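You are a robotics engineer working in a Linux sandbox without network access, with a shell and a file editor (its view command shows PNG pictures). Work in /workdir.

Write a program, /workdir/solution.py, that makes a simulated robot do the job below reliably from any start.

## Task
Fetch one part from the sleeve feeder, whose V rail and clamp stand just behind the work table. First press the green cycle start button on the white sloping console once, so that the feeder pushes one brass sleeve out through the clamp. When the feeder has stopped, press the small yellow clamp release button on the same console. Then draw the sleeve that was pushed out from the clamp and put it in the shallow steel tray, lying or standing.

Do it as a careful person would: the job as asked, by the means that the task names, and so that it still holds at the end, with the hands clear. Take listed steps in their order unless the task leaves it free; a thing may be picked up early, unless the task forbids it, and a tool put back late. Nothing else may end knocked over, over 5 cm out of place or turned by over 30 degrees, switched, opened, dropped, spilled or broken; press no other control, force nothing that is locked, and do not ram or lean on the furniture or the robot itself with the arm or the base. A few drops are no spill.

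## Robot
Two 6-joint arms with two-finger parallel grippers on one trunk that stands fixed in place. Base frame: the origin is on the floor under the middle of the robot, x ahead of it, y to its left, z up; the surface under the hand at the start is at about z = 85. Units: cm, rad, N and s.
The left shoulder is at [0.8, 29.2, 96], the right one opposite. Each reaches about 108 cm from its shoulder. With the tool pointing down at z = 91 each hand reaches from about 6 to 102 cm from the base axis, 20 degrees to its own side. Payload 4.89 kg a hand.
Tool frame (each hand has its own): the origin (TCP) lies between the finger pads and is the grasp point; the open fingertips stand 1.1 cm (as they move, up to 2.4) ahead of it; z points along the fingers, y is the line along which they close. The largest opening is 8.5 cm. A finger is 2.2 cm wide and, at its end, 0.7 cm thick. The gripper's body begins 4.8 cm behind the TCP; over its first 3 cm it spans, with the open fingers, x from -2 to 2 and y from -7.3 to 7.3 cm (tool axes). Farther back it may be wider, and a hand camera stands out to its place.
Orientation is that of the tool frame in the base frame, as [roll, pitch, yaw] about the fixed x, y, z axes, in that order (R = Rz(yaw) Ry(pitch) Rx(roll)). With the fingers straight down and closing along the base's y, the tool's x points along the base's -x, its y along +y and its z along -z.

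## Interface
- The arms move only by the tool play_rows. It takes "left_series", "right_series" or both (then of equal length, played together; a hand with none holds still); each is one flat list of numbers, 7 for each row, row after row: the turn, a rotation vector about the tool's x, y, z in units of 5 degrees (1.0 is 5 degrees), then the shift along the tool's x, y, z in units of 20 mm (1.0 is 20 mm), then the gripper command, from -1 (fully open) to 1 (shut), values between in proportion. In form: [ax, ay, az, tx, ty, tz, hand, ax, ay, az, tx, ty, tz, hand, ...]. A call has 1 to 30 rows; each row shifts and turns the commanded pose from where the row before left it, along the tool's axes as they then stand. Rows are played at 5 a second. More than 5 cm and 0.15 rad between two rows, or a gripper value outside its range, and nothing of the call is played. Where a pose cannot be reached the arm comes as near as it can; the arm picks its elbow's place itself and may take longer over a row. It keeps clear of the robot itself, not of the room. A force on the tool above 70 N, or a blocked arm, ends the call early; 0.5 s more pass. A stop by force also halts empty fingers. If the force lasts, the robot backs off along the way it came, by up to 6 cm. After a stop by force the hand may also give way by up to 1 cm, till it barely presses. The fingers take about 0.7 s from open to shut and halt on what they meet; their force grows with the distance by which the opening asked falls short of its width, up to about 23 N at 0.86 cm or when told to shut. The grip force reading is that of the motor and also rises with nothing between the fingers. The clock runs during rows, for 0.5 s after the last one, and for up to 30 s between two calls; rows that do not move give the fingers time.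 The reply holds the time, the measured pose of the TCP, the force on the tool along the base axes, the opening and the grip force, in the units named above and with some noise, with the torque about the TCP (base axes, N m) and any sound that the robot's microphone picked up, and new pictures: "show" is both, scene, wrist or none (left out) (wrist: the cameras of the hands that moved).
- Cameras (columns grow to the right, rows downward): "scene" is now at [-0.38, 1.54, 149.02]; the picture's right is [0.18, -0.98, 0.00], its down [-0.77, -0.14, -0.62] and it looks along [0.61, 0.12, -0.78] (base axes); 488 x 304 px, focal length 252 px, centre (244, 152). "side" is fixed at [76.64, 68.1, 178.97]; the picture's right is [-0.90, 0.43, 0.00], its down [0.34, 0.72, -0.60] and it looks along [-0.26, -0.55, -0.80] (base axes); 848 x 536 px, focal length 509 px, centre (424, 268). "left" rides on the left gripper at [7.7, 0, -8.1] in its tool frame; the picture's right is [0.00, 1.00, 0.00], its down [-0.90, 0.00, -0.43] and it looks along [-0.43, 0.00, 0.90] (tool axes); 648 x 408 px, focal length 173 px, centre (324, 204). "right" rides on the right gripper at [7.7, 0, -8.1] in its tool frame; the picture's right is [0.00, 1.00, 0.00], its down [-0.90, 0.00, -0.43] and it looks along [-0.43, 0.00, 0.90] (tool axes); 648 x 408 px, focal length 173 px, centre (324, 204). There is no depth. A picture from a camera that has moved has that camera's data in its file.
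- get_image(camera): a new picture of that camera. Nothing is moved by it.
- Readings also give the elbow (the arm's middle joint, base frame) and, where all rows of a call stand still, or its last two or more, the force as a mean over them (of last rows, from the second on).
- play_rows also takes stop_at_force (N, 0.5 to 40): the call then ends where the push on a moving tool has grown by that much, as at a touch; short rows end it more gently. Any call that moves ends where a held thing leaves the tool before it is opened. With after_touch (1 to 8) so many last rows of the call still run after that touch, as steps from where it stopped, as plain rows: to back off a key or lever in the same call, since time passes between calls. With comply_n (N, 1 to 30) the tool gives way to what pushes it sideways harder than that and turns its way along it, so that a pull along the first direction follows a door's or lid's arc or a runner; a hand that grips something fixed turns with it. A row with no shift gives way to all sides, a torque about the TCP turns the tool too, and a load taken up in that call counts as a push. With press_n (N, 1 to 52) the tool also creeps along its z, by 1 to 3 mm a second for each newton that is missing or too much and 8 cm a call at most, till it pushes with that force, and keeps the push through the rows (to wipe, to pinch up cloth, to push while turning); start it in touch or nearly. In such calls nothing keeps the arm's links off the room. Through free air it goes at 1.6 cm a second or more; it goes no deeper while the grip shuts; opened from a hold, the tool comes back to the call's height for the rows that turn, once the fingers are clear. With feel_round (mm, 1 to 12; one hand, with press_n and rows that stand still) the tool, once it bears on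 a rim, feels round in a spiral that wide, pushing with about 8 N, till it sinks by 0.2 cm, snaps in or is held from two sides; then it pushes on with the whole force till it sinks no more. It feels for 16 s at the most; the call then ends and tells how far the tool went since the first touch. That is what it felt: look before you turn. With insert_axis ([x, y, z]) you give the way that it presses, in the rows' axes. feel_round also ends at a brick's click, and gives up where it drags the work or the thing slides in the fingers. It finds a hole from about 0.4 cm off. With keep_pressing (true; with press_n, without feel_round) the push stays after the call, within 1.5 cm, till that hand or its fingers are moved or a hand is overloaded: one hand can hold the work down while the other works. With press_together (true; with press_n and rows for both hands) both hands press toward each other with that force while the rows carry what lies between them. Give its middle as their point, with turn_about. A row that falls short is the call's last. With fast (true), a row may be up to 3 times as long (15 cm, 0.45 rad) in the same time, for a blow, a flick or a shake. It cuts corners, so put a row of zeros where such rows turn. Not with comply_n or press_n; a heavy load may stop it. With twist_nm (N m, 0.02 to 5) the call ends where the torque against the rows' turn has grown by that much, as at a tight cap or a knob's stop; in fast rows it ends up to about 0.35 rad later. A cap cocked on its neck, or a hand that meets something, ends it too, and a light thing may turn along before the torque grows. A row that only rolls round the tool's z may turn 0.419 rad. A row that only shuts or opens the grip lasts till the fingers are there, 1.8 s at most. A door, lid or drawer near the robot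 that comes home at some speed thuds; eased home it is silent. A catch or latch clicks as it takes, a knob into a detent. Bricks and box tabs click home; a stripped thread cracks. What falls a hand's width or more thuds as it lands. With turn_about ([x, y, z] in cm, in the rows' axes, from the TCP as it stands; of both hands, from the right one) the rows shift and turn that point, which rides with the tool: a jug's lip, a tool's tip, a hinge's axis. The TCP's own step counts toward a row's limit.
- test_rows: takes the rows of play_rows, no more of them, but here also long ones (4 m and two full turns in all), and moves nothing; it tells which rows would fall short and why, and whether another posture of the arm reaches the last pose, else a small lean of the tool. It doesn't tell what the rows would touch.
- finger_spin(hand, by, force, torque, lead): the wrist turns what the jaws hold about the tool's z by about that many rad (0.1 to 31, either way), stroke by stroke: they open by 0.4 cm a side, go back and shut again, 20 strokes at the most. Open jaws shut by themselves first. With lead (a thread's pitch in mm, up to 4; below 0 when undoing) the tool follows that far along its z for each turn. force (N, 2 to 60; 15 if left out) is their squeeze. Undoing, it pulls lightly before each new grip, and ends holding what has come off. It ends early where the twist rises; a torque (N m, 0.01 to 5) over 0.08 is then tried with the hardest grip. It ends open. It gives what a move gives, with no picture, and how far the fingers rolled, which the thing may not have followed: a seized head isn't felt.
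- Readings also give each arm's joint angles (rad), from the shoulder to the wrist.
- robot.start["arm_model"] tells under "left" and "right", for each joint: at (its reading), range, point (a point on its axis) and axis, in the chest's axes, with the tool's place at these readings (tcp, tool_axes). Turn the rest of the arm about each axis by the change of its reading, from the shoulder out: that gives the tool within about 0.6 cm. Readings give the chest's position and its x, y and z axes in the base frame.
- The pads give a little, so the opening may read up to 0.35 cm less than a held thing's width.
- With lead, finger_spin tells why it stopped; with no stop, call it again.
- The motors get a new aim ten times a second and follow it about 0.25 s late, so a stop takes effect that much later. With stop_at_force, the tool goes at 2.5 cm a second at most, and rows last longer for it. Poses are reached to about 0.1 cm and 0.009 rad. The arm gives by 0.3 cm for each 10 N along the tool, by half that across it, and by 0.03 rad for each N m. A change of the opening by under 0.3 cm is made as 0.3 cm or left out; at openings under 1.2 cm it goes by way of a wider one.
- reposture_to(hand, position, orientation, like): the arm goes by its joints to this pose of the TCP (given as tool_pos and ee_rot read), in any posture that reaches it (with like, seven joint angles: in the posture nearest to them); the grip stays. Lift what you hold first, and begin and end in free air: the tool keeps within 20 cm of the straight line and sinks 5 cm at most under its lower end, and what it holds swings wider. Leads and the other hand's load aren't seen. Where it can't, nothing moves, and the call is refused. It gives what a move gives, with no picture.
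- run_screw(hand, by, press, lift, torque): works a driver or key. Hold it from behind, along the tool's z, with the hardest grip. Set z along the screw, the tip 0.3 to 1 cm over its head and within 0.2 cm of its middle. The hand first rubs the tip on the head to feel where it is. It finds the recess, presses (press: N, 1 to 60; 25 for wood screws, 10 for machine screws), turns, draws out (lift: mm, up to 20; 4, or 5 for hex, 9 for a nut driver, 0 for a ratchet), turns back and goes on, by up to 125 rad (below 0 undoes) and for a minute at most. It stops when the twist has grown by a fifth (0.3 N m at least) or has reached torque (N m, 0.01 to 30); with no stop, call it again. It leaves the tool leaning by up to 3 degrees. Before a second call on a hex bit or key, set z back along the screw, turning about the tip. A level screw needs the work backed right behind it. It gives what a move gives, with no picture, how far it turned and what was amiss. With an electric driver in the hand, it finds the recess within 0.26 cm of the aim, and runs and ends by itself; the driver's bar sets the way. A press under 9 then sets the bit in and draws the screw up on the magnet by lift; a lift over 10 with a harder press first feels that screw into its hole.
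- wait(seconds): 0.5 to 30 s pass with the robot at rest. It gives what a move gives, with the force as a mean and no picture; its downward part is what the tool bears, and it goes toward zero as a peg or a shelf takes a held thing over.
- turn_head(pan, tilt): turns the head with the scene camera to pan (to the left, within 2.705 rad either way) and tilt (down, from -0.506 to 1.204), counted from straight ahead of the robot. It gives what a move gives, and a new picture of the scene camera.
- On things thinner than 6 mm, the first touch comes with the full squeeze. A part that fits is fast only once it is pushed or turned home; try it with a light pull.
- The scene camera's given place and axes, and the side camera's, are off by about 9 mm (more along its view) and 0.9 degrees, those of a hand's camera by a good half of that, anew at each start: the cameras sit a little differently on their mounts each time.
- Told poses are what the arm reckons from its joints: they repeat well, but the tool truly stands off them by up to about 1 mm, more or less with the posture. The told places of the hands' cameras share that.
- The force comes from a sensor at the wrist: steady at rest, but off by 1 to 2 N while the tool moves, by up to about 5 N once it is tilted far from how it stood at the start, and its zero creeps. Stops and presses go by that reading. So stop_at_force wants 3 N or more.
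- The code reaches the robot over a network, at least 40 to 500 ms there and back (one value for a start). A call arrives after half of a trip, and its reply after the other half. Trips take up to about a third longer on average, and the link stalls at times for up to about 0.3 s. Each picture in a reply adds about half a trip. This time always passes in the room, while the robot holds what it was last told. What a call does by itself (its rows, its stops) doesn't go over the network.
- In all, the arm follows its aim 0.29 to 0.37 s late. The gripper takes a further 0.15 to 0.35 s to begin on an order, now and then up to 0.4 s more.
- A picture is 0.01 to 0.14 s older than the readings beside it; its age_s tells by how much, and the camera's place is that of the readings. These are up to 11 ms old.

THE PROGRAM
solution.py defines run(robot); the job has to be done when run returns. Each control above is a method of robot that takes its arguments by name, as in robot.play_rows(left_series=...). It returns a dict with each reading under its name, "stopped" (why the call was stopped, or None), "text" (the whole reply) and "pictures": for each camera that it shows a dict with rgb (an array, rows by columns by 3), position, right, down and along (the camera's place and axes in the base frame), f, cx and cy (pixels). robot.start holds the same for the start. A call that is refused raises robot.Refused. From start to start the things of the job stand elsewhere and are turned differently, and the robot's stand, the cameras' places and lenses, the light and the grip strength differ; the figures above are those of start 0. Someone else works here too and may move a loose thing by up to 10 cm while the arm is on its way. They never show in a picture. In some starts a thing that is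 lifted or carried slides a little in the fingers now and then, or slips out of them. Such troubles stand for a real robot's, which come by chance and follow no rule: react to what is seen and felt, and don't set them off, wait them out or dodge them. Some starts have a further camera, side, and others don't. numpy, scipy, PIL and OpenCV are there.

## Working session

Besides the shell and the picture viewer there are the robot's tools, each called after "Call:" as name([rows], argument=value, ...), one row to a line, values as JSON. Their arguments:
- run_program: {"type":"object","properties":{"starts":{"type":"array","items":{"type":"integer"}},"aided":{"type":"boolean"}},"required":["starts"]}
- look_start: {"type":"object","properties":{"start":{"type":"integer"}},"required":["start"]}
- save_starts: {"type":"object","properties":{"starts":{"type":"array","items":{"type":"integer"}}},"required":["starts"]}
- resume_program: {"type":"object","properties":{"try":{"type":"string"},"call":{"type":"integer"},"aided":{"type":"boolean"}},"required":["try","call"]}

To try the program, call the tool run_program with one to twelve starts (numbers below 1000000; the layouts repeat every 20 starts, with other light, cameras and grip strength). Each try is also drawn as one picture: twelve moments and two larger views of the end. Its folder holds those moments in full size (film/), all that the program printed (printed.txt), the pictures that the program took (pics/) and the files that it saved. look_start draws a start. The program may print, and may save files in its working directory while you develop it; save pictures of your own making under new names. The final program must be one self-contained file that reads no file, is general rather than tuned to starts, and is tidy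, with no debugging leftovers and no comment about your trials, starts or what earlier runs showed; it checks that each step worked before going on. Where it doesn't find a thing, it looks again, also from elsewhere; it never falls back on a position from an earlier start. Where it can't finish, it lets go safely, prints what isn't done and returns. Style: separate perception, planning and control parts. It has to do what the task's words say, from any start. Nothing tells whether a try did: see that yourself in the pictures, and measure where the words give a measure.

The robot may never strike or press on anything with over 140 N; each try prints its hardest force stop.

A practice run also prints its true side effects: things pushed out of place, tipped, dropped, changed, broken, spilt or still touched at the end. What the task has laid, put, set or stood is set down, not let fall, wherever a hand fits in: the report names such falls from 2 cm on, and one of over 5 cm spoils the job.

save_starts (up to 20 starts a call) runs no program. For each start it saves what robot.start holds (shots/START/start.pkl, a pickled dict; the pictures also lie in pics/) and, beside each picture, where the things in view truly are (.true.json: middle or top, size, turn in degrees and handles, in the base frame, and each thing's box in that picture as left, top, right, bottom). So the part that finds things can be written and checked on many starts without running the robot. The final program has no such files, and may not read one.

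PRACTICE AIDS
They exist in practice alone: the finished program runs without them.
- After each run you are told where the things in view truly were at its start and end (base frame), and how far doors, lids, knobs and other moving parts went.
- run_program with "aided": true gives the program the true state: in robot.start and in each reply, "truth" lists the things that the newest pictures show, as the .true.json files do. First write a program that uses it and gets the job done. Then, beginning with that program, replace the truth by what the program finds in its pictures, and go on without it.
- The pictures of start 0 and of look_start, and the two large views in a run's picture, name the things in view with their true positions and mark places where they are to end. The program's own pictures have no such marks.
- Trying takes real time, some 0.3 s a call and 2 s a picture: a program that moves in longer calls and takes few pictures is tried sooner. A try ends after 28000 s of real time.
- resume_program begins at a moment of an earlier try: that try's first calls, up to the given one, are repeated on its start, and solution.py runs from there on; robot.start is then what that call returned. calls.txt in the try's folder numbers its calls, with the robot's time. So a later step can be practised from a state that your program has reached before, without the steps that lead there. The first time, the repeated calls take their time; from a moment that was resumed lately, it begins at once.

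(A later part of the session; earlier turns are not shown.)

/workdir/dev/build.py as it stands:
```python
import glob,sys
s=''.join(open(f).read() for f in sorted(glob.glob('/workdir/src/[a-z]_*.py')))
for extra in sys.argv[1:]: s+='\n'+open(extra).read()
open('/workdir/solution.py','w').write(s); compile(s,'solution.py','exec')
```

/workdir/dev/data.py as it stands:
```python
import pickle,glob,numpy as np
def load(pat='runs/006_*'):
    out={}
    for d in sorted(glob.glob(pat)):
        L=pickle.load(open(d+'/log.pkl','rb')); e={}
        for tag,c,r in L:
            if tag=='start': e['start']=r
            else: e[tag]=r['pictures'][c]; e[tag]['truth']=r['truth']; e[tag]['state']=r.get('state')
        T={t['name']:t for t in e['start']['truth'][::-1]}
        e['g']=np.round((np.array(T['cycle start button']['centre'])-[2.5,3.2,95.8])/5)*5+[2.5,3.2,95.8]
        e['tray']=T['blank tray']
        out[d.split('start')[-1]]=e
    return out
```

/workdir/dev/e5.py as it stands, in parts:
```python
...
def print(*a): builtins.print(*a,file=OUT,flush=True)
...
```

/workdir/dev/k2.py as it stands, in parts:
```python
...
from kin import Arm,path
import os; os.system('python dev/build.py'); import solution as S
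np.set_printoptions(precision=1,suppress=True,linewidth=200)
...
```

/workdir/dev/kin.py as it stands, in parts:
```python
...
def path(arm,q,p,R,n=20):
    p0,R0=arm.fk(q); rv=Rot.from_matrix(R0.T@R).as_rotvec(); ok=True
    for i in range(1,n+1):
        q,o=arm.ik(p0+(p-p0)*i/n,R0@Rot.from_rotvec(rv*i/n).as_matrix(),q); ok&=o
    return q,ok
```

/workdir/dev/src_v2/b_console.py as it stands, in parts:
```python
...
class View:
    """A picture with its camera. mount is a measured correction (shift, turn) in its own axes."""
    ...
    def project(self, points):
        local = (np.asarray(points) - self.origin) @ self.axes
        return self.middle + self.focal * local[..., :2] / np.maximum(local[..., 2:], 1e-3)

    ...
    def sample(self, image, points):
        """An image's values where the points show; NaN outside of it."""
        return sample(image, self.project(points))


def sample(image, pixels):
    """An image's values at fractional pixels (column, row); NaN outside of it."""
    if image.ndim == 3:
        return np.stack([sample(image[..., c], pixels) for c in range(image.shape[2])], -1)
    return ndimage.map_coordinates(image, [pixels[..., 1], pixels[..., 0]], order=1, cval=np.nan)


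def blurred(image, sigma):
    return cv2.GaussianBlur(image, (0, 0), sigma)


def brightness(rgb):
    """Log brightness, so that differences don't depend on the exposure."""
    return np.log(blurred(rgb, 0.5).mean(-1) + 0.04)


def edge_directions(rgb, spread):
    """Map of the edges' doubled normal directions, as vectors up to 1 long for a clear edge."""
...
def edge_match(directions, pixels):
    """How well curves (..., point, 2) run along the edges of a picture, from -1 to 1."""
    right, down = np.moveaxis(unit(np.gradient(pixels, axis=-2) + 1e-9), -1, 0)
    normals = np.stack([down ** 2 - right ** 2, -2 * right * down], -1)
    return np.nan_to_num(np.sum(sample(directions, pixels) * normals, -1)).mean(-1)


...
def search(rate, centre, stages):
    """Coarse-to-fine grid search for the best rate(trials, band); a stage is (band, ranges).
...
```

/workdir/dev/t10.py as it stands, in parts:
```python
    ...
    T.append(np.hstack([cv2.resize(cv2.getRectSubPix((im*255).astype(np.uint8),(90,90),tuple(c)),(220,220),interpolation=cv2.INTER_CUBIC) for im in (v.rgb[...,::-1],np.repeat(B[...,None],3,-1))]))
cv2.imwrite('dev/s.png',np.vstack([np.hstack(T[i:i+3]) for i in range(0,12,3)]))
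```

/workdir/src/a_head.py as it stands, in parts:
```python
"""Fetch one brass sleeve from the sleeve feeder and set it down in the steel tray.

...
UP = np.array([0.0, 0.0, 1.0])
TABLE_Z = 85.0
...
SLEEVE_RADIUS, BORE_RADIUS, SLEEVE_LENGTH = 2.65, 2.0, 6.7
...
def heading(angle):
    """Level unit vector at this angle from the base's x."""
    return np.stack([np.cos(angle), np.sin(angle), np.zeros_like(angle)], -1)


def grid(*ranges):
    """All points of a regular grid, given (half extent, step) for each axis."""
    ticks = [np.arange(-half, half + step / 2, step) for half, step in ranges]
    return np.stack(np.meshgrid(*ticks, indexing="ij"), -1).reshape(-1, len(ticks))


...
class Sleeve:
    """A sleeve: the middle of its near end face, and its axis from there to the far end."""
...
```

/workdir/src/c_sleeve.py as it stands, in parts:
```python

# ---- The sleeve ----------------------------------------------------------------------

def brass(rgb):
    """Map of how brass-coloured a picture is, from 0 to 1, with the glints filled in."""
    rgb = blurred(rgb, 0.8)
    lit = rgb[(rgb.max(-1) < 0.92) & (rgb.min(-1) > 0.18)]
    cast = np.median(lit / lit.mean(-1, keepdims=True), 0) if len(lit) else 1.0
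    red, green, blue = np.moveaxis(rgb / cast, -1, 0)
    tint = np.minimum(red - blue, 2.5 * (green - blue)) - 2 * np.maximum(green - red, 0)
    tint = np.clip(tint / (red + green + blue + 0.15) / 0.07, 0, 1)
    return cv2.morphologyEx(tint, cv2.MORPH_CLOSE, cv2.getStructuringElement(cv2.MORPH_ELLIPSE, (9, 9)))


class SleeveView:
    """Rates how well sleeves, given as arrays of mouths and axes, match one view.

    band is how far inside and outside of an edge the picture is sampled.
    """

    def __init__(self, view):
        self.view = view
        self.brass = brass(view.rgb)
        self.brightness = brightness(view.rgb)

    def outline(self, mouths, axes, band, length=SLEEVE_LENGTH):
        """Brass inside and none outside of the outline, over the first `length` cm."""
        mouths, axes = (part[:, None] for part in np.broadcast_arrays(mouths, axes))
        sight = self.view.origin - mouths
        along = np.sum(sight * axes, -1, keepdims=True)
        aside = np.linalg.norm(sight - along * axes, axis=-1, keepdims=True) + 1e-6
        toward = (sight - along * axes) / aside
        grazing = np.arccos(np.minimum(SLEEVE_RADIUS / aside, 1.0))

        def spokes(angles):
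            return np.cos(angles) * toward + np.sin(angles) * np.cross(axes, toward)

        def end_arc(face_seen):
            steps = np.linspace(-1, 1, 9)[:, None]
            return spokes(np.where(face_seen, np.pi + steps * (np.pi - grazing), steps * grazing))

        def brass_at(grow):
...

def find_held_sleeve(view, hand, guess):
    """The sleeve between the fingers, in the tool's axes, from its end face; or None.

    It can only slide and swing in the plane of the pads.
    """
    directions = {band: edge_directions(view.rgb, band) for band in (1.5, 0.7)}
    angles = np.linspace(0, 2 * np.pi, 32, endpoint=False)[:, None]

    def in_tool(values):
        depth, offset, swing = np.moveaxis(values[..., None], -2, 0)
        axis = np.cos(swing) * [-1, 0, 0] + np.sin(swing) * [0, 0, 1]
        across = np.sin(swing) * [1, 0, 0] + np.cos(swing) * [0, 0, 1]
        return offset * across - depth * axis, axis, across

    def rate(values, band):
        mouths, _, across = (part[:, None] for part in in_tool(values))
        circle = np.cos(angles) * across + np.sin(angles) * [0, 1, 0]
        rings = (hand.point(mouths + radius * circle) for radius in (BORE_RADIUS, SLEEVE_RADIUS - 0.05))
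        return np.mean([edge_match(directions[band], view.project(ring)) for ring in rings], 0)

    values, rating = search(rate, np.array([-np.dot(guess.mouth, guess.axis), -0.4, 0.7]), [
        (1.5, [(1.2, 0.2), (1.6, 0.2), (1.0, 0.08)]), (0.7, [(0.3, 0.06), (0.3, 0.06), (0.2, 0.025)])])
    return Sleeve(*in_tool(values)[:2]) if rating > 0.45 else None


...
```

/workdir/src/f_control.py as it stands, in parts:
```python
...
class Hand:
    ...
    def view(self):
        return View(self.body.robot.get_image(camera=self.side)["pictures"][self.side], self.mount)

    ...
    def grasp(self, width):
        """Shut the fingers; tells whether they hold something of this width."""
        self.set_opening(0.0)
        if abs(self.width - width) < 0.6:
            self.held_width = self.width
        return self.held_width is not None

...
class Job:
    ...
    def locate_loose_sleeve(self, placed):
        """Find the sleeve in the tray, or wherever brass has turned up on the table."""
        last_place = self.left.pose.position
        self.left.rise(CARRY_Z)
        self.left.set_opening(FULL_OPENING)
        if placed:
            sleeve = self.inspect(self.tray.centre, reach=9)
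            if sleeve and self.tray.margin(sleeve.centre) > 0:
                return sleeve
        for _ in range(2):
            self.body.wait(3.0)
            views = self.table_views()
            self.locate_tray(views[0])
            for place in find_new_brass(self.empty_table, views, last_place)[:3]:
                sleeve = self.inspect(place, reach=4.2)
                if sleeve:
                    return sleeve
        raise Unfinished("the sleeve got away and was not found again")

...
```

```bash
cd /workdir; for s in 42 20 31; do echo == $s; sed -n '/DROP/,$p' runs/014_start$s/out.txt | grep -v "travel play_rows\|set_opening" | cut -c1-220; done
```

```text
== 42
DROP at [ 80.75   4.58 107.97]
107.3 _c3 play_rows left [76.05, 5.99, 108.81] F [1.9, -0.3, -0.4] w 8.52 0.0  
112.7 locate_loose_sleeve wait left [76.05, 5.97, 108.83] F [1.7, -0.2, -0.5] w 8.52 0.1  
    find_tray Tray(centre=([ 45.6, -16.9,  85.4]), yaw=np.float64(-0.039999999999999106)) rating 0.97
    find_new_brass [([86., 12., 85.])] 
    TRUE [([84.3, 13.3, 87.7], -139.0, 90)]
    find_resting_sleeve Sleeve(mouth=([82.11, 15.93, 88.05]), axis=([ 0.65, -0.76,  0.  ])) rating 0.50
    centre [84.3  13.4  88.05] TRUE [([84.3, 13.3, 87.7], -139.0, 90), ([103.5, 33.1, 104.8], -179.0, 90), ([103.5, 39.8, 104.8], 0.0, 90), ([103.5, 46.5, 104.8], 0.0, 90)]
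140.4 feel play_rows left [84.27, 13.38, 89.4] F [-0.1, 0.1, 0.0] w 8.52 0.0  
149.3 _c3 play_rows left [85.97, 17.78, 103.99] F [0.6, -0.6, -5.7] w 6.68 31.8  
DROP at [ 85.97  17.78 103.99]
158.1 locate_loose_sleeve wait left [85.93, 17.77, 107.97] F [0.7, -0.6, 0.0] w 8.52 0.0  
    find_tray Tray(centre=([ 45.6, -16.9,  85.4]), yaw=np.float64(-0.039999999999999106)) rating 0.97
    find_new_brass [([85.5, 14. , 85. ])] 
    TRUE [([83.5, 13.9, 87.7], -173.0, 90)]
    find_resting_sleeve Sleeve(mouth=([82.76, 17.19, 88.05]), axis=([ 0.19, -0.98,  0.  ])) rating 0.42
    centre [83.4  13.9  88.05] TRUE [([83.5, 13.9, 87.7], -173.0, 90), ([103.5, 33.1, 104.8], -179.0, 90), ([103.5, 39.8, 104.8], 0.0, 90), ([103.5, 46.5, 104.8], 0.0, 90)]
184.6 feel play_rows left [83.43, 13.86, 89.4] F [0.0, 0.4, 0.4] w 8.52 0.1  
    find_tray Tray(centre=([ 45.5, -17.2,  85.4]), yaw=np.float64(-0.039999999999999106)) rating 0.96
201.0 feel play_rows left [45.53, -17.19, 90.92] F [-0.4, 0.4, -5.5] w 6.68 32.0  
203.1 feel play_rows left [45.46, -17.24, 90.23] F [-0.2, 0.5, -4.4] w 6.68 31.8 stopped in row 6 (left hand): the force on the tool changed by as much as was asked; the commanded pose now lies on the row's line, as far 
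204.5 play wait left [45.46, -17.24, 90.24] F [-0.2, 0.4, -5.4] w 6.68 31.8  
    find_tray Tray(centre=([ 45.6, -17.1,  85.4]), yaw=np.float64(-0.039999999999999106)) rating 0.98
    find_resting_sleeve Sleeve(mouth=([ 44.46, -14.11,  88.05]), axis=([ 0.19, -0.98,  0.  ])) rating 0.79
    centre [ 45.1  -17.4   88.05] TRUE [([45.1, -17.3, 88.1], -169.0, 90)]
== 20
DROP at [ 60.28  22.86 107.85]
105.9 _c3 play_rows left [56.18, 25.59, 108.83] F [-0.6, -1.1, 0.9] w 8.51 0.0  
111.2 locate_loose_sleeve wait left [56.2, 25.59, 108.82] F [-0.7, -1.1, 0.8] w 8.51 0.0  
    find_tray Tray(centre=([33.7, 27.1, 85.4]), yaw=np.float64(1.5807963267948983)) rating 0.97
    find_new_brass [([76.5, 32.5, 85. ]), ([84., 44., 85.])] 
    TRUE [([76.9, 32.5, 87.7], -79.0, 90)]
    find_resting_sleeve Sleeve(mouth=([73.55, 31.68, 88.05]), axis=([0.97, 0.24, 0.  ])) rating 0.63
    centre [76.8  32.5  88.05] TRUE [([76.9, 32.5, 87.7], -79.0, 90), ([93.5, 44.8, 104.8], 0.0, 90), ([93.5, 38.1, 104.8], 179.0, 90), ([93.5, 51.5, 104.8], 0.0, 90), ([93.5, 59.0, 104.8], 180.0, 90), ([68.0, 55.5, 88.3
138.1 feel play_rows left [76.76, 32.52, 89.28] F [0.4, -0.3, 0.8] w 8.51 0.0  
147.8 _c3 play_rows left [48.42, 26.93, 103.89] F [0.1, -0.5, -5.0] w 6.69 40.2  
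DROP at [ 48.42  26.93 103.89]
156.3 locate_loose_sleeve wait left [48.44, 26.91, 107.99] F [-0.2, -0.6, 0.5] w 8.51 0.2  
    find_tray Tray(centre=([33.7, 27.1, 85.4]), yaw=np.float64(-1.5707963267948966)) rating 0.97
    find_new_brass [([83.5, 44.5, 85. ]), ([36., 44., 85.]), ([71., 62., 85.])] 
    TRUE [([35.4, 45.9, 88.3], 7.0, 180)]
    find_resting_sleeve Sleeve(mouth=([78.57, 41.27, 86.85]), axis=([0.9 , 0.43, 0.  ])) rating 0.67
    centre [81.6  42.7  86.85] TRUE [([35.4, 45.9, 88.3], 7.0, 180), ([93.5, 59.0, 104.8], 180.0, 90), ([93.5, 51.5, 104.8], 0.0, 90), ([93.5, 44.8, 104.8], 0.0, 90), ([93.5, 38.1, 104.8], 179.0, 90), ([68.0, 55.5, 88.3]
183.7 feel play_rows left [81.6, 42.66, 88.07] F [0.2, 0.2, 0.7] w 8.51 0.1  
190.6 play wait left [81.54, 42.65, 98.61] F [0.2, -0.5, 0.2] w 0.0 30.2  
198.6 locate_loose_sleeve wait left [81.53, 42.64, 107.97] F [0.1, 0.1, 0.7] w 8.51 0.1  
    find_tray Tray(centre=([33.6, 27.1, 85.4]), yaw=np.float64(1.5707963267948983)) rating 0.98
    find_new_brass [([80.5, 50. , 85. ]), ([36., 44., 85.]), ([70.5, 63. , 85. ])] 
    TRUE [([35.4, 45.9, 88.3], 7.0, 180)]
    find_resting_sleeve Sleeve(mouth=([75.37, 47.17, 86.85]), axis=([0.9 , 0.43, 0.  ])) rating 0.70
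    centre [78.4  48.6  86.85] TRUE [([35.4, 45.9, 88.3], 7.0, 180), ([93.5, 59.0, 104.8], 180.0, 90), ([93.5, 51.5, 104.8], 0.0, 90), ([93.5, 44.8, 104.8], 0.0, 90), ([68.0, 55.5, 88.3], -168.0, 0), ([104.6, 65.4, 106.5
226.2 feel play_rows left [78.46, 48.65, 88.17] F [-0.1, -0.3, 0.7] w 8.51 0.0  
    find_tray Tray(centre=([33.4, 27. , 85.4]), yaw=np.float64(1.5707963267948983)) rating 0.86
242.8 feel play_rows left [33.39, 27.01, 90.89] F [-0.1, 0.0, 0.3] w 6.21 38.6  
246.1 feel play_rows left [33.43, 27.02, 88.83] F [0.1, -0.2, 0.0] w 6.21 39.0 stopped in row 12 (left hand): the force on the tool changed by as much as was asked; the commanded pose now lies on the row's line, as far a
247.5 play wait left [33.42, 27.02, 88.88] F [0.5, -0.4, 1.3] w 6.21 39.0  
    find_tray Tray(centre=([33.6, 27.1, 85.4]), yaw=np.float64(-1.5707963267948966)) rating 0.99
    find_resting_sleeve Sleeve(mouth=([30.47, 25.37, 86.85]), axis=([0.9 , 0.43, 0.  ])) rating 0.70
    centre [33.5  26.8  86.85] TRUE [([35.4, 45.9, 88.3], 7.0, 180), ([57.5, 56.0, 88.3], 145.0, 0), ([68.0, 55.5, 88.3], -168.0, 0)]
== 31
DROP at [ 91.36  30.02 108.06]
91.4 _c3 play_rows left [86.49, 30.38, 108.92] F [-1.6, 1.2, -2.2] w 8.51 0.0  
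96.2 locate_loose_sleeve wait left [86.49, 30.37, 108.9] F [-1.2, 1.4, -2.0] w 8.51 0.1  
    find_tray Tray(centre=([43.3, 31.6, 85.4]), yaw=np.float64(-0.2317993877991487)) rating 0.97
    find_new_brass [([84. , 56.5, 85. ]), ([79.5, 48. , 85. ])] 
    TRUE [([90.6, 53.5, 87.7], -99.0, 90)]
    find_resting_sleeve Sleeve(mouth=([78.35, 54.08, 86.85]), axis=([0.97, 0.24, 0.  ])) rating 0.35
    centre [81.6  54.9  86.85] TRUE [([90.6, 53.5, 87.7], -99.0, 90), ([78.0, 60.5, 88.3], -168.0, 0), ([67.5, 61.0, 88.3], 145.0, 0), ([103.5, 64.1, 104.8], 180.0, 90), ([103.5, 56.5, 104.8], 0.0, 90), ([103.5, 49.8, 10
122.6 feel play_rows left [81.69, 54.92, 88.89] F [0.5, 1.1, 0.5] w 8.51 0.1 stopped in row 23 (left hand): the force on the tool changed by as much as was asked; the commanded pose now lies on the row's line, as far alo
133.7 feel play_rows left [81.54, 54.91, 92.79] F [-1.0, -0.8, 1.4] w 8.51 0.1 stopped in row 14 (left hand): the force on the tool changed by as much as was asked; the commanded pose now lies on the row's line, as far a
146.1 feel play_rows left [81.56, 55.04, 88.16] F [-0.6, 0.2, 0.8] w 8.51 0.0  
155.1 _c3 play_rows left [59.43, 41.13, 104.09] F [-0.6, 0.4, -1.3] w 6.21 30.9  
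DROP at [ 59.43  41.13 104.09]
162.7 locate_loose_sleeve wait left [59.45, 41.08, 107.93] F [-0.5, -0.1, -1.3] w 8.49 0.0  
    find_tray Tray(centre=([43.3, 31.6, 85.4]), yaw=np.float64(-0.2317993877991487)) rating 0.97
    find_new_brass [([59.5, 44. , 85. ]), ([93. , 55.5, 85. ]), ([79., 69., 85.])] 
    TRUE [([90.6, 53.5, 87.7], -99.0, 90)]
    find_resting_sleeve Sleeve(mouth=([62.89, 39.59, 87.45]), axis=([0.15, 0.99, 0.  ])) rating 0.54
    centre [63.4  42.9  87.45] TRUE [([90.6, 53.5, 87.7], -99.0, 90), ([67.5, 61.0, 88.3], 145.0, 0), ([77.7, 61.9, 88.3], -168.0, 0), ([103.5, 56.5, 104.8], 0.0, 90)]
183.7 feel play_rows left [63.37, 42.95, 88.76] F [-0.4, -0.1, 0.6] w 8.49 0.0  
    find_tray None rating 0.33
    find_tray None rating 0.33
    find_tray Tray(centre=([43. , 32.1, 85.4]), yaw=np.float64(-0.24179938779914867)) rating 0.78
197.8 feel play_rows left [43.01, 32.14, 90.83] F [-0.2, 0.2, -0.4] w 6.21 35.8  
200.7 feel play_rows left [43.09, 32.15, 88.67] F [-0.1, 0.3, -0.6] w 6.21 35.5 stopped in row 12 (left hand): the force on the tool changed by as much as was asked; the commanded pose now lies on the row's line, as far 
201.8 play wait left [43.08, 32.13, 88.74] F [-0.1, 0.3, -0.7] w 6.21 36.0  
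    find_tray Tray(centre=([43.2, 31.5, 85.4]), yaw=np.float64(-0.23179938779914866)) rating 0.98
    find_resting_sleeve Sleeve(mouth=([42.29, 29.09, 86.85]), axis=([0.15, 0.99, 0.  ])) rating 0.60
    centre [42.8  32.4  86.85] TRUE [([90.6, 53.5, 87.7], -99.0, 90), ([67.5, 61.0, 88.3], 145.0, 0), ([77.7, 61.9, 88.3], -168.0, 0)]
```

```bash
cd /workdir; cat > dev/r1.py <<'E'
import sys,pickle,glob,numpy as np,cv2
sys.path.insert(0,'.'); import os; os.system('python dev/build.py'); import solution as S
def mk(d):
    v=S.View(d['picture']); v.origin=d['origin']; v.axes=d['axes']; v.truth=d['truth']; return v
def cases(pats):
    for d in sorted(sum([glob.glob(a) for a in pats],[])):
        if not os.path.exists(d+'/log.pkl'): continue
        for i,e in enumerate(pickle.load(open(d+'/log.pkl','rb'))):
            if e[0]=='rest':
                V=[mk(x) for x in e[1]]; T=[t for v in V for t in (v.truth or []) if t['name']=='brass sleeve']
                yield d.split('/')[-1].replace('start','')+':%d'%i,V,e[2],e[3],T
def crop(v,p,n=55):
    c=v.project(p); im=cv2.getRectSubPix(np.asarray(v.picture['rgb'])[...,::-1].copy(),(2*n,2*n),tuple(map(float,c))); return cv2.resize(im,None,fx=2,fy=2,interpolation=cv2.INTER_CUBIC)
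if __name__=='__main__':
    ims=[]
    for name,V,place,reach,T in cases(sys.argv[1:]):
        im=np.hstack([crop(v,place+[0,0,2.6]) for v in V]); cv2.putText(im,name,(3,14),0,0.5,(0,255,255),2); ims.append(im)
    while len(ims)%4: ims.append(ims[0]*0)
    cv2.imwrite('dev/s.png',np.vstack([np.hstack(ims[i:i+4]) for i in range(0,len(ims),4)]))
E
python dev/r1.py 'runs/014_*'
```

```text
(no output)
```

View /workdir/dev/s.png

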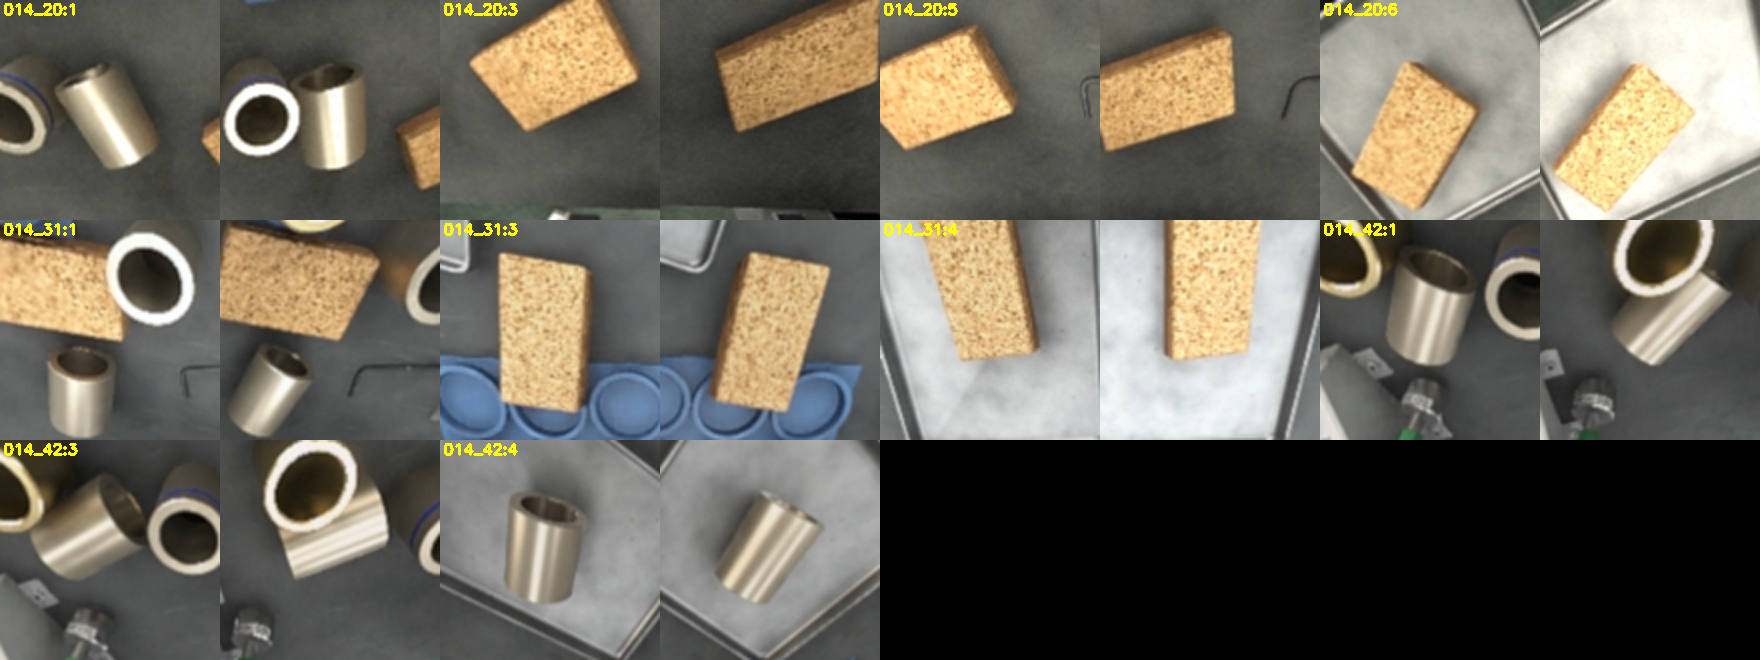

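```bash
cd /workdir; cat > dev/r2.py <<'E'
import sys,json; sys.path.insert(0,'dev')
from r1 import *
from PIL import Image
np.set_printoptions(precision=2,suppress=True,linewidth=200)
def tint(rgb):
    rgb=S.blurred(rgb,0.8); lit=rgb[(rgb.max(-1)<0.92)&(rgb.min(-1)>0.18)]
    cast=np.median(lit/lit.mean(-1,keepdims=True),0); r,g,b=np.moveaxis(rgb/cast,-1,0)
    return (r-b)/(r+g+b+0.15),(r-g)/(r+g+b+0.15)
pts=S.grid((1.5,0.3),(1.5,0.3),(0,1))
def rep(name,v,c):
    a,b=tint(v.rgb); print(name,np.percentile(v.sample(a,c+pts),[10,50,90])*100,np.percentile(v.sample(b,c+pts),[10,50,90])*100)
for name,V,place,reach,T in cases(['runs/014_*']):
    t=min(T,key=lambda t:np.linalg.norm(t['centre']-place)); ok=np.linalg.norm(t['centre']-place)<5
    for v in V: rep(name+(' sleeve' if ok else ' other '),v,np.array(t['centre'])+[0,0,1] if ok else place+[0,0,3])
import re
for d in sorted(glob.glob('runs/008_*')+glob.glob('runs/007_*')):
    L=[l for l in open(d+'/out.txt') if 'find_resting_sleeve Sleeve' in l]
    if not L: continue
    n=[float(x) for x in re.findall(r'-?\d+\.\d*',L[-1])]; c=np.array(n[:3])+np.array(n[3:6])*3.35
    for f in sorted(glob.glob(d+'/pics/*left.png'))[-2:]:
        j=json.load(open(f[:-4]+'.json')); j['rgb']=np.array(Image.open(f).convert('RGB')); rep(d,S.View(j),c+[0,0,1])
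E
python dev/r2.py; cat runs/008_start50/pics/102_left.json
```

```text
014_20:1 sleeve [-0.42  4.68  6.9 ] [-0.06  1.76  2.9 ]
014_20:1 sleeve [-1.96  4.21  7.04] [-0.14  1.61  2.88]
014_20:3 other  [ 0.27 17.09 19.14] [0.07 7.9  8.98]
014_20:3 other  [ 2.26 18.04 19.77] [1.07 8.48 9.42]
014_20:5 other  [ 0.22 14.6  17.13] [0.56 5.79 7.41]
014_20:5 other  [ 3.74 15.81 17.66] [1.91 7.2  8.07]
014_20:6 other  [14.76 16.05 18.14] [6.09 6.96 8.27]
014_20:6 other  [ 9.42 11.35 13.76] [1.53 2.69 4.27]
014_31:1 other  [ 0.8  13.72 16.15] [0.69 5.62 7.35]
014_31:1 other  [-0.36 13.56 18.05] [0.02 6.6  8.46]
014_31:3 other  [13.32 14.64 15.99] [5.33 6.04 6.94]
014_31:3 other  [14.17 15.58 17.11] [5.85 6.73 7.75]
014_31:4 other  [14.36 15.75 17.11] [6.01 6.95 7.89]
014_31:4 other  [13.3  14.78 16.39] [5.44 6.19 7.29]
014_42:1 sleeve [3.14 4.77 5.91] [1.37 1.95 2.39]
014_42:1 sleeve [3.04 5.07 8.15] [1.5  2.02 3.4 ]
014_42:3 sleeve [ 3.08  5.27 11.21] [1.45 2.04 4.41]
014_42:3 sleeve [2.13 3.37 6.52] [1.19 1.57 2.7 ]
014_42:4 sleeve [2.41 5.38 7.08] [1.46 2.39 3.12]
014_42:4 sleeve [4.36 5.34 6.98] [1.97 2.3  3.14]
runs/007_start26 [2.19 4.07 6.66] [1.42 1.77 2.87]
runs/007_start26 [1.46 4.62 5.53] [1.09 1.72 2.27]
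runs/007_start29 [0.21 1.86 6.08] [0.27 0.53 2.76]
runs/007_start29 [1.44 4.22 6.36] [0.4  1.51 2.74]
runs/008_start41 [-0.25  3.31  5.99] [0.02 1.17 2.57]
runs/008_start41 [-0.27  0.68  5.56] [0.16 0.27 2.24]
runs/008_start43 [-0.4   0.92  4.59] [-0.19 -0.02  1.79]
runs/008_start43 [-0.51 -0.4   0.44] [-0.23 -0.13 -0.04]
runs/008_start44 [4.8  5.03 6.23] [2.69 2.97 3.09]
runs/008_start44 [2.6  2.87 6.67] [0.8  1.02 2.9 ]
runs/008_start45 [1.42 3.5  5.29] [0.42 1.42 2.33]
runs/008_start45 [-0.25 -0.2   0.57] [-0.47 -0.43 -0.23]
runs/008_start47 [-0.3   0.36  5.63] [0.72 0.82 2.52]
runs/008_start47 [-0.43  0.13  5.88] [0.65 0.73 2.62]
runs/008_start50 [-0.19  5.89 10.32] [0.73 2.88 4.72]
runs/008_start50 [2.7  6.64 9.09] [1.45 3.15 4.3 ]
runs/008_start53 [2.83 4.87 6.83] [1.95 2.54 3.1 ]
runs/008_start53 [2.16 3.02 5.07] [1.73 1.95 2.68]
{"position": [39.95, 16.09, 116.1], "right": [-0.0001, 1.0, -0.008], "down": [0.9011, 0.0035, 0.4337], "along": [0.4337, -0.0071, -0.9011], "f": 172.9, "cx": 324.0, "cy": 204.0, "age_s": 0.124}
```

```bash
cd /workdir; python - <<'E'
p='src/c_sleeve.py'; s=open(p).read()
j=s.index('def find_held_sleeve')
head='''

# ---- The sleeve ----------------------------------------------------------------------

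def brass(rgb):
    """Map of pale brass, from 0 to 1, with the glints filled in; stronger oranges don't count."""
    rgb = blurred(rgb, 0.8)
    lit = rgb[(rgb.max(-1) < 0.92) & (rgb.min(-1) > 0.18)]
    cast = np.median(lit / lit.mean(-1, keepdims=True), 0) if len(lit) else 1.0
    red, green, blue = np.moveaxis(rgb / cast, -1, 0)
    tint = np.minimum(red - blue, 2.5 * (green - blue)) - 2 * np.maximum(green - red, 0)
    tint /= red + green + blue + 0.15
    disc = cv2.getStructuringElement(cv2.MORPH_ELLIPSE, (9, 9))
    orange = cv2.dilate(cv2.morphologyEx(tint, cv2.MORPH_OPEN, disc), np.ones((5, 5)))
    filled = cv2.morphologyEx(np.clip(tint / 0.07, 0, 1), cv2.MORPH_CLOSE, disc)
    return filled * np.clip((ORANGE - orange) / 0.03, 0, 1)

ORANGE=0.135

class SleeveShapes:
    """Curves (trial, point, 3) on sleeves, given as arrays of mouths and axes, as an eye sees them."""

    def __init__(self, eye, mouths, axes):
        self.mouths, self.axes = (part[:, None] for part in np.broadcast_arrays(mouths, axes))
        self.along = np.sum((eye - self.mouths) * self.axes, -1, keepdims=True)
        aside = eye - self.mouths - self.along * self.axes
        distance = np.linalg.norm(aside, axis=-1, keepdims=True) + 1e-6
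        self.toward, self.across = aside / distance, np.cross(self.axes, aside / distance)
        self.grazing = np.arccos(np.minimum(SLEEVE_RADIUS / distance, 1.0))

    def points(self, angles, radius, depth):
        """Angles count round the axis from the side that faces the eye, depth from the mouth."""
        return self.mouths + radius * (np.cos(angles) * self.toward + np.sin(angles) * self.across) + depth * self.axes

    def streak(self, share, radius, length=SLEEVE_LENGTH):
        """A line along the mantle; share is 0 in its middle and 1 or -1 on its outline."""
        return self.points(share * self.grazing, radius, np.linspace(0.2, 0.9, 4)[:, None] * length)

    def outline(self, grow, length):
        """The outline of the first `length` cm, made larger by grow."""
        radius, steps = SLEEVE_RADIUS + grow, np.linspace(-1, 1, 9)[:, None]
        ends = [(self.along < 0, -grow), (self.along > length, length + grow)]
        arcs = [self.points(np.where(seen, np.pi + steps * (np.pi - self.grazing), steps * self.grazing), radius, depth)
                for seen, depth in ends[:2 if length == SLEEVE_LENGTH else 1]]
        return [*arcs, self.streak(1, radius, length), self.streak(-1, radius, length)]

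    def ring(self, radius):
        return self.points(np.linspace(0, 2 * np.pi, 16, endpoint=False)[:, None], radius, 0.0)


class SleeveView:
    """Rates how well sleeves match one view; band is how far to both sides of an edge it samples."""

    def __init__(self, view):
        self.view = view
        self.brass, self.brightness = brass(view.rgb), brightness(view.rgb)
        self.directions = edge_directions(view.rgb, 1.2)

    def shapes(self, mouths, axes):
        return SleeveShapes(self.view.origin, mouths, axes)

    def colour(self, shapes, band, length=SLEEVE_LENGTH):
        """Brass inside and none outside of the outline."""
        inside, outside = (self.view.sample(self.brass, np.concatenate(shapes.outline(grow, length), 1))
                           for grow in (-band, band))
        return np.nan_to_num(inside - outside).mean(1)

    def bore(self, shapes, band):
        """The end face brighter than the shaded bore, all round."""
        face, hole = (self.view.sample(self.brightness, shapes.ring(BORE_RADIUS + step))
                      for step in (min(band, 0.3), -band))
        return np.nan_to_num(np.tanh((face - hole) / 0.4)).mean(1)

    def edges(self, curves):
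        return np.mean([edge_match(self.directions, self.view.project(curve)) for curve in curves], 0)

    def offered(self, mouths, axes, band):
        shapes = self.shapes(mouths, axes)
        return self.colour(shapes, band, length=3.0) + 0.5 * self.bore(shapes, band)

    def lying(self, mouths, axes, band):
        shapes = self.shapes(mouths, axes)
        streaks = [shapes.streak(share, SLEEVE_RADIUS) for share in (-0.4, -0.2, 0.0, 0.2, 0.4)]
        return 0.4 * (self.colour(shapes, band) + self.edges(shapes.outline(0.0, SLEEVE_LENGTH))) + 0.2 * self.edges(streaks)

    def standing(self, mouths, axes, band):
        shapes = self.shapes(mouths, axes)
        return 0.3 * (self.colour(shapes, band) + self.edges(shapes.outline(0.0, SLEEVE_LENGTH))) + 0.4 * self.bore(shapes, band)


def find_offered_sleeve(views, guess, reach):
    """The sleeve that stands out of the clamp, within reach cm of the guess; or None."""
    sights = [SleeveView(view) for view in views]

    def rate(mouths, band):
        return np.mean([sight.offered(mouths, guess.axis, band) for sight in sights], 0)

    mouth, rating = search(rate, guess.mouth, [(0.8, [(reach, 0.6)] * 3), (0.4, [(1.2, 0.2)] * 3),
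                                               (0.25, [(0.3, 0.05)] * 3)])
    return Sleeve(mouth, guess.axis) if rating > 0.7 else None


def find_resting_sleeve(views, around, reach):
    """A sleeve that lies, or else one that stands, within reach cm of a place on the table; or None."""
    sights = [SleeveView(view) for view in views]

    def lying(values):
        axes = heading(values[..., 3])
        return values[..., :3] + SLEEVE_RADIUS * UP - axes * SLEEVE_LENGTH / 2, axes

    def standing(values):
        return values[..., :3] + SLEEVE_LENGTH * UP, -UP

    for posture, match, turns in ((lying, SleeveView.lying, np.pi / 2), (standing, SleeveView.standing, 0.0)):
        def rate(values, band):
            return np.mean([match(sight, *posture(values), band) for sight in sights], 0)

        values, rating = search(rate, np.r_[around[:2], TABLE_Z + 0.9, 0], [
            (0.7, [(reach, 0.6), (reach, 0.6), (0.7, 1.4), (turns, 0.26)]),
            (0.35, [(0.6, 0.15), (0.6, 0.15), (0.9, 0.3), (turns / 8, 0.05)])])
        if rating > RESTING:
            return Sleeve(*posture(values))
    return None

RESTING=0.4

'''
open(p,'w').write(head+s[j:])
E
cat > dev/r3.py <<'E'
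import sys,json,re,time; sys.path.insert(0,'dev')
from r1 import *
from PIL import Image
from multiprocessing import Pool
np.set_printoptions(precision=2,suppress=True,linewidth=200)
def old():
    for d in sorted(glob.glob('runs/008_*')+glob.glob('runs/007_*')):
        L=[l for l in open(d+'/out.txt') if 'find_resting_sleeve Sleeve' in l]
        if not L: continue
        n=[float(x) for x in re.findall(r'-?\d+\.\d*',L[-1])]; c=np.array(n[:3])+np.array(n[3:6])*3.35; V=[]
        for f in sorted(glob.glob(d+'/pics/*left.png'))[-2:]:
            j=json.load(open(f[:-4]+'.json')); j['rgb']=np.array(Image.open(f).convert('RGB')); V.append(S.View(j))
        yield d[5:].replace('start',''),V,c+[2,1,0],9,[dict(centre=c,tilt=90 if abs(n[5])<.5 else 0,yaw=0)]
def one(c):
    name,V,place,reach,T=c; R=[]; s0=S.search
    def s1(*a): r=s0(*a); R.append(r); return r
    S.search=s1; S.RESTING=9; t0=time.time(); S.find_resting_sleeve(V,place,reach); S.search=s0
    t=min(T,key=lambda t:np.linalg.norm(t['centre']-place)) if T else dict(centre=np.zeros(3),tilt=0); c=np.array(t['centre'])
    kind='none ' if np.linalg.norm((c-place)[:2])>reach*1.3 else 'lying' if 45<t['tilt']<135 else 'stand'
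    return '%-10s %s r%.0f lie %.2f %s  stand %.2f %s  tilt %d off %s %.1fs'%(name,kind,reach,R[0][1],R[0][0][:3]+[0,0,2.65]-c,R[1][1],R[1][0][:3]+[0,0,3.35]-c,t['tilt'],(place-c)[:2],time.time()-t0)
if __name__=='__main__':
    C=list(cases([a for a in sys.argv[1:] if a!='old']))+(list(old()) if 'old' in sys.argv else [])
    with Pool(4) as p:
        for l in sorted(p.map(one,C),key=lambda l:l[11:16]): print(l)
E
nproc; python dev/r3.py 'runs/014_*' old
```

```text
2
014_20:1   lying r4 lie 0.69 [0.05 0.   0.15]  stand 0.36 [-2.5  -4.8   1.95]  tilt 90 off [-0.4  0. ] 1.5s
014_42:1   lying r4 lie 0.58 [0.2  0.05 0.15]  stand 0.22 [ 1.4  -1.45  2.85]  tilt 90 off [ 1.7 -1.3] 1.7s
014_42:3   lying r4 lie 0.52 [ 0.05 -0.05  0.15]  stand 0.15 [ 1.55 -0.95  1.65]  tilt 90 off [2.  0.1] 1.7s
014_42:4   lying r9 lie 0.69 [ 0.1  -0.2  -0.25]  stand 0.17 [-1.25  0.4   1.35]  tilt 90 off [0.4 0.1] 4.0s
007_26     lying r9 lie 0.64 [-0.25 -0.05  0.6 ]  stand 0.18 [ 0.05 -0.8   1.  ]  tilt 90 off [2. 1.] 4.0s
007_29     lying r9 lie 0.66 [-0.4  -0.65  0.4 ]  stand 0.15 [-1.15 -0.35  0.2 ]  tilt 90 off [2. 1.] 4.0s
008_41     lying r9 lie 0.64 [-0.4  -0.05 -0.2 ]  stand 0.19 [ 0.05 -1.1   0.5 ]  tilt 90 off [2. 1.] 3.6s
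008_43     lying r9 lie 0.43 [-0.1   0.25  0.4 ]  stand 0.15 [-0.7   5.95  1.6 ]  tilt 90 off [2. 1.] 3.6s
008_44     lying r9 lie 0.57 [-0.7  0.1 -0.2]  stand 0.17 [-7.45 -6.65  1.6 ]  tilt 90 off [2. 1.] 4.0s
008_45     lying r9 lie 0.51 [ 0.5 -0.2  0.4]  stand 0.20 [ 0.95 -1.1   1.  ]  tilt 90 off [2. 1.] 3.9s
008_47     lying r9 lie 0.55 [-0.55 -0.35 -0.2 ]  stand 0.18 [-0.85  0.55  1.6 ]  tilt 90 off [2. 1.] 4.2s
008_53     lying r9 lie 0.64 [-0.1   0.25 -0.2 ]  stand 0.24 [ 0.35 -0.8   0.5 ]  tilt 90 off [2. 1.] 2.9s
014_20:3   none  r4 lie 0.21 [11.75 -9.5   0.65]  stand 0.12 [ 13.25 -12.95   1.95]  tilt 0 off [ 15.5 -11. ] 1.8s
014_20:5   none  r4 lie 0.22 [11.   -8.95  0.65]  stand 0.09 [12.8  -6.7   0.85]  tilt 0 off [12.5 -5.5] 1.7s
014_20:6   none  r9 lie 0.25 [ -1.1  -20.1   -0.15]  stand 0.15 [ -3.2  -19.5    0.25]  tilt 180 off [ -2.  -18.9] 3.6s
014_31:1   none  r4 lie 0.46 [-1.8   0.75  1.85]  stand 0.23 [-2.25  0.3   2.85]  tilt 90 off [-6.6  3. ] 1.9s
014_31:3   none  r4 lie 0.24 [ -9.8  -17.     0.15]  stand 0.12 [-10.25 -15.65   0.75]  tilt 0 off [ -8. -17.] 1.6s
014_31:4   none  r9 lie 0.22 [-29.3  -22.15  -1.35]  stand 0.16 [-34.1  -27.55   2.55]  tilt 0 off [-24.5 -28.9] 4.1s
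008_50     stand r9 lie 0.28 [ 0.35 -0.65 -1.8 ]  stand 0.65 [ 0.2  -0.35 -0.8 ]  tilt 0 off [2. 1.] 2.2s
```

```bash
cd /workdir; cat > dev/r4.py <<'E'
import sys; sys.path.insert(0,'dev')
from r1 import *
import data
np.set_printoptions(precision=2,suppress=True,linewidth=200)
D=data.load(); print([k for k in next(iter(D.values()))])
E
python dev/r4.py; cat dev/t5.py | head -30; python -c "
import pickle; c=pickle.load(open('/workdir/dev/cal.pkl','rb')); print(type(c), list(c.items())[:1])"
```

```text
['start', 'first', 'survey0', 'survey1', 'survey2', 'survey3', 'disp0', 'disp1', 'disp2', 'ring0', 'ring1', 'ring2', 'ring3', 'at', 'd6', 'back', 'scene', 'right', 'mid', 'hover', 'low', 'touch', 'up', 'g', 'tray']
import sys,time; sys.path.insert(0,'dev')
from data import *
exec(''.join(open(f).read() for f in sorted(glob.glob('src/[a-c]_*.py'))))
D=load(); cal=pickle.load(open('dev/cal.pkl','rb'))
rows=[]
for k,e in D.items():
    c=np.array(e['tray']['top']); row=[]
    P=(grid((16,.2),(16,.2),(0,1))*[-1,-1,0]+[c[0],c[1],87.2]).reshape(161,161,3)
    Q=(grid((16,.2),(16,.2),(0,1))*[-1,-1,0]+[e['g'][0]-21,e['g'][1]-4.2,87.2]).reshape(161,161,3)
    for p in (e['start']['pictures']['scene'],e['start']['pictures']['right'],e['start']['pictures']['left'],e['right'],e['up']):
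        v=View(p)
        for X in(P,Q): row.append(np.nan_to_num(v.sample(v.rgb,X))[...,::-1]*255)
    rows.append(np.hstack(row))
cv2.imwrite('dev/s.png',np.vstack(rows))
print(e['tray'])
<class 'dict'> [('20', (array([82.43043864,  3.17436046, 96.09322489]), np.float64(-0.005450995840699212), array([ 7.90007212e-02, -4.91605127e-02, -3.82076604e-01,  3.50285798e-04,
        1.16883943e-02, -5.82681942e-03])))]
```

```bash
cd /workdir; cat > dev/r4.py <<'E'
import sys; sys.path.insert(0,'dev')
from r1 import *
import data
np.set_printoptions(precision=2,suppress=True,linewidth=200)
D=data.load(); cal=pickle.load(open('dev/cal.pkl','rb'))
R=[]; s0=S.search
def s1(*a): r=s0(*a); R.append(r); return r
S.search=s1
for k,e in D.items():
    m=cal[k][2]; true=e['g']+[11,24.85,9]; g=S.Sleeve(true+[.5,.4,-.3],np.array([0,1.,0])); o=[]
    for O in (9,0.135):
        S.ORANGE=O
        for tags,reach in ((['disp2','ring0'],2.4),(['disp2','ring0','ring1','ring2','ring3'],1.2),(['disp0'],3),(['disp2'],3)):
            S.find_offered_sleeve([S.View(e[t],m) for t in tags],g,reach); o.append('%.2f/%.2f'%(R[-1][1],np.linalg.norm(R[-1][0]-true)))
        o.append('|')
    print(k,*o)
E
python dev/r4.py
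```

```text
20 1.08/0.22 1.11/0.11 0.63/4.95 1.12/0.41 | 1.08/0.22 1.11/0.11 0.63/4.95 1.12/0.41 |
21 1.00/0.22 1.07/0.12 0.43/3.04 1.01/0.60 | 1.00/0.22 1.07/0.12 0.41/2.82 0.98/1.61 |
23 0.98/0.21 1.05/0.11 0.40/2.55 0.99/0.35 | 0.98/0.21 1.05/0.11 0.40/2.90 0.99/0.99 |
25 1.06/0.39 1.16/0.32 0.42/2.58 1.11/1.00 | 1.06/0.39 1.16/0.32 0.42/2.58 1.11/1.00 |
26 1.06/0.25 1.13/0.18 0.37/2.53 1.07/0.11 | 1.06/0.25 1.13/0.18 0.37/2.55 1.07/0.11 |
27 1.09/0.21 1.10/0.19 0.57/4.92 1.19/0.29 | 1.09/0.21 1.10/0.19 0.57/4.92 1.18/0.73 |
28 1.07/0.28 1.15/0.37 0.50/5.10 1.09/0.90 | 1.07/0.28 1.15/0.37 0.50/5.10 1.09/0.90 |
29 1.13/0.09 1.18/0.11 0.57/4.42 1.20/0.37 | 1.13/0.09 1.18/0.11 0.57/4.42 1.20/0.37 |
31 1.07/0.27 1.15/0.18 0.52/4.94 1.08/0.86 | 1.07/0.27 1.15/0.18 0.49/4.68 1.08/0.86 |
32 1.03/0.28 1.09/0.25 0.57/5.10 1.11/1.64 | 1.03/0.28 1.09/0.25 0.54/4.81 1.11/1.64 |
34 1.03/0.22 1.12/0.22 0.48/5.17 1.08/1.18 | 1.03/0.22 1.12/0.22 0.48/5.17 1.08/1.18 |
38 1.11/0.18 1.17/0.14 0.60/4.76 1.19/0.34 | 1.11/0.18 1.17/0.14 0.59/4.76 1.19/0.34 |
```

```bash
cd /workdir; python - <<'E'
p='src/c_sleeve.py'; s=open(p).read()
s=s.replace("rating > 0.7 else None","rating > 0.78 else None").replace("RESTING=0.4","RESTING=0.33")
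open(p,'w').write(s)
p='src/f_control.py'; s=open(p).read()
s=s.replace("abs(self.width - width) < 0.6","abs(self.width - width) < 0.4").replace("reach=4.2","reach=3.6")
open(p,'w').write(s)
E
sed -i 's/^DROPS=2/DROPS=3/; s/_log(.    centre.,r and r.centre,.TRUE.,_tr(views\[0\]))/_log("    centre",r and r.centre,"TRUE",_tr(views[0])[:1])/' dev/x_drop.py; python dev/build.py dev/trace.py dev/x_drop.py
```

```text
(no output)
```

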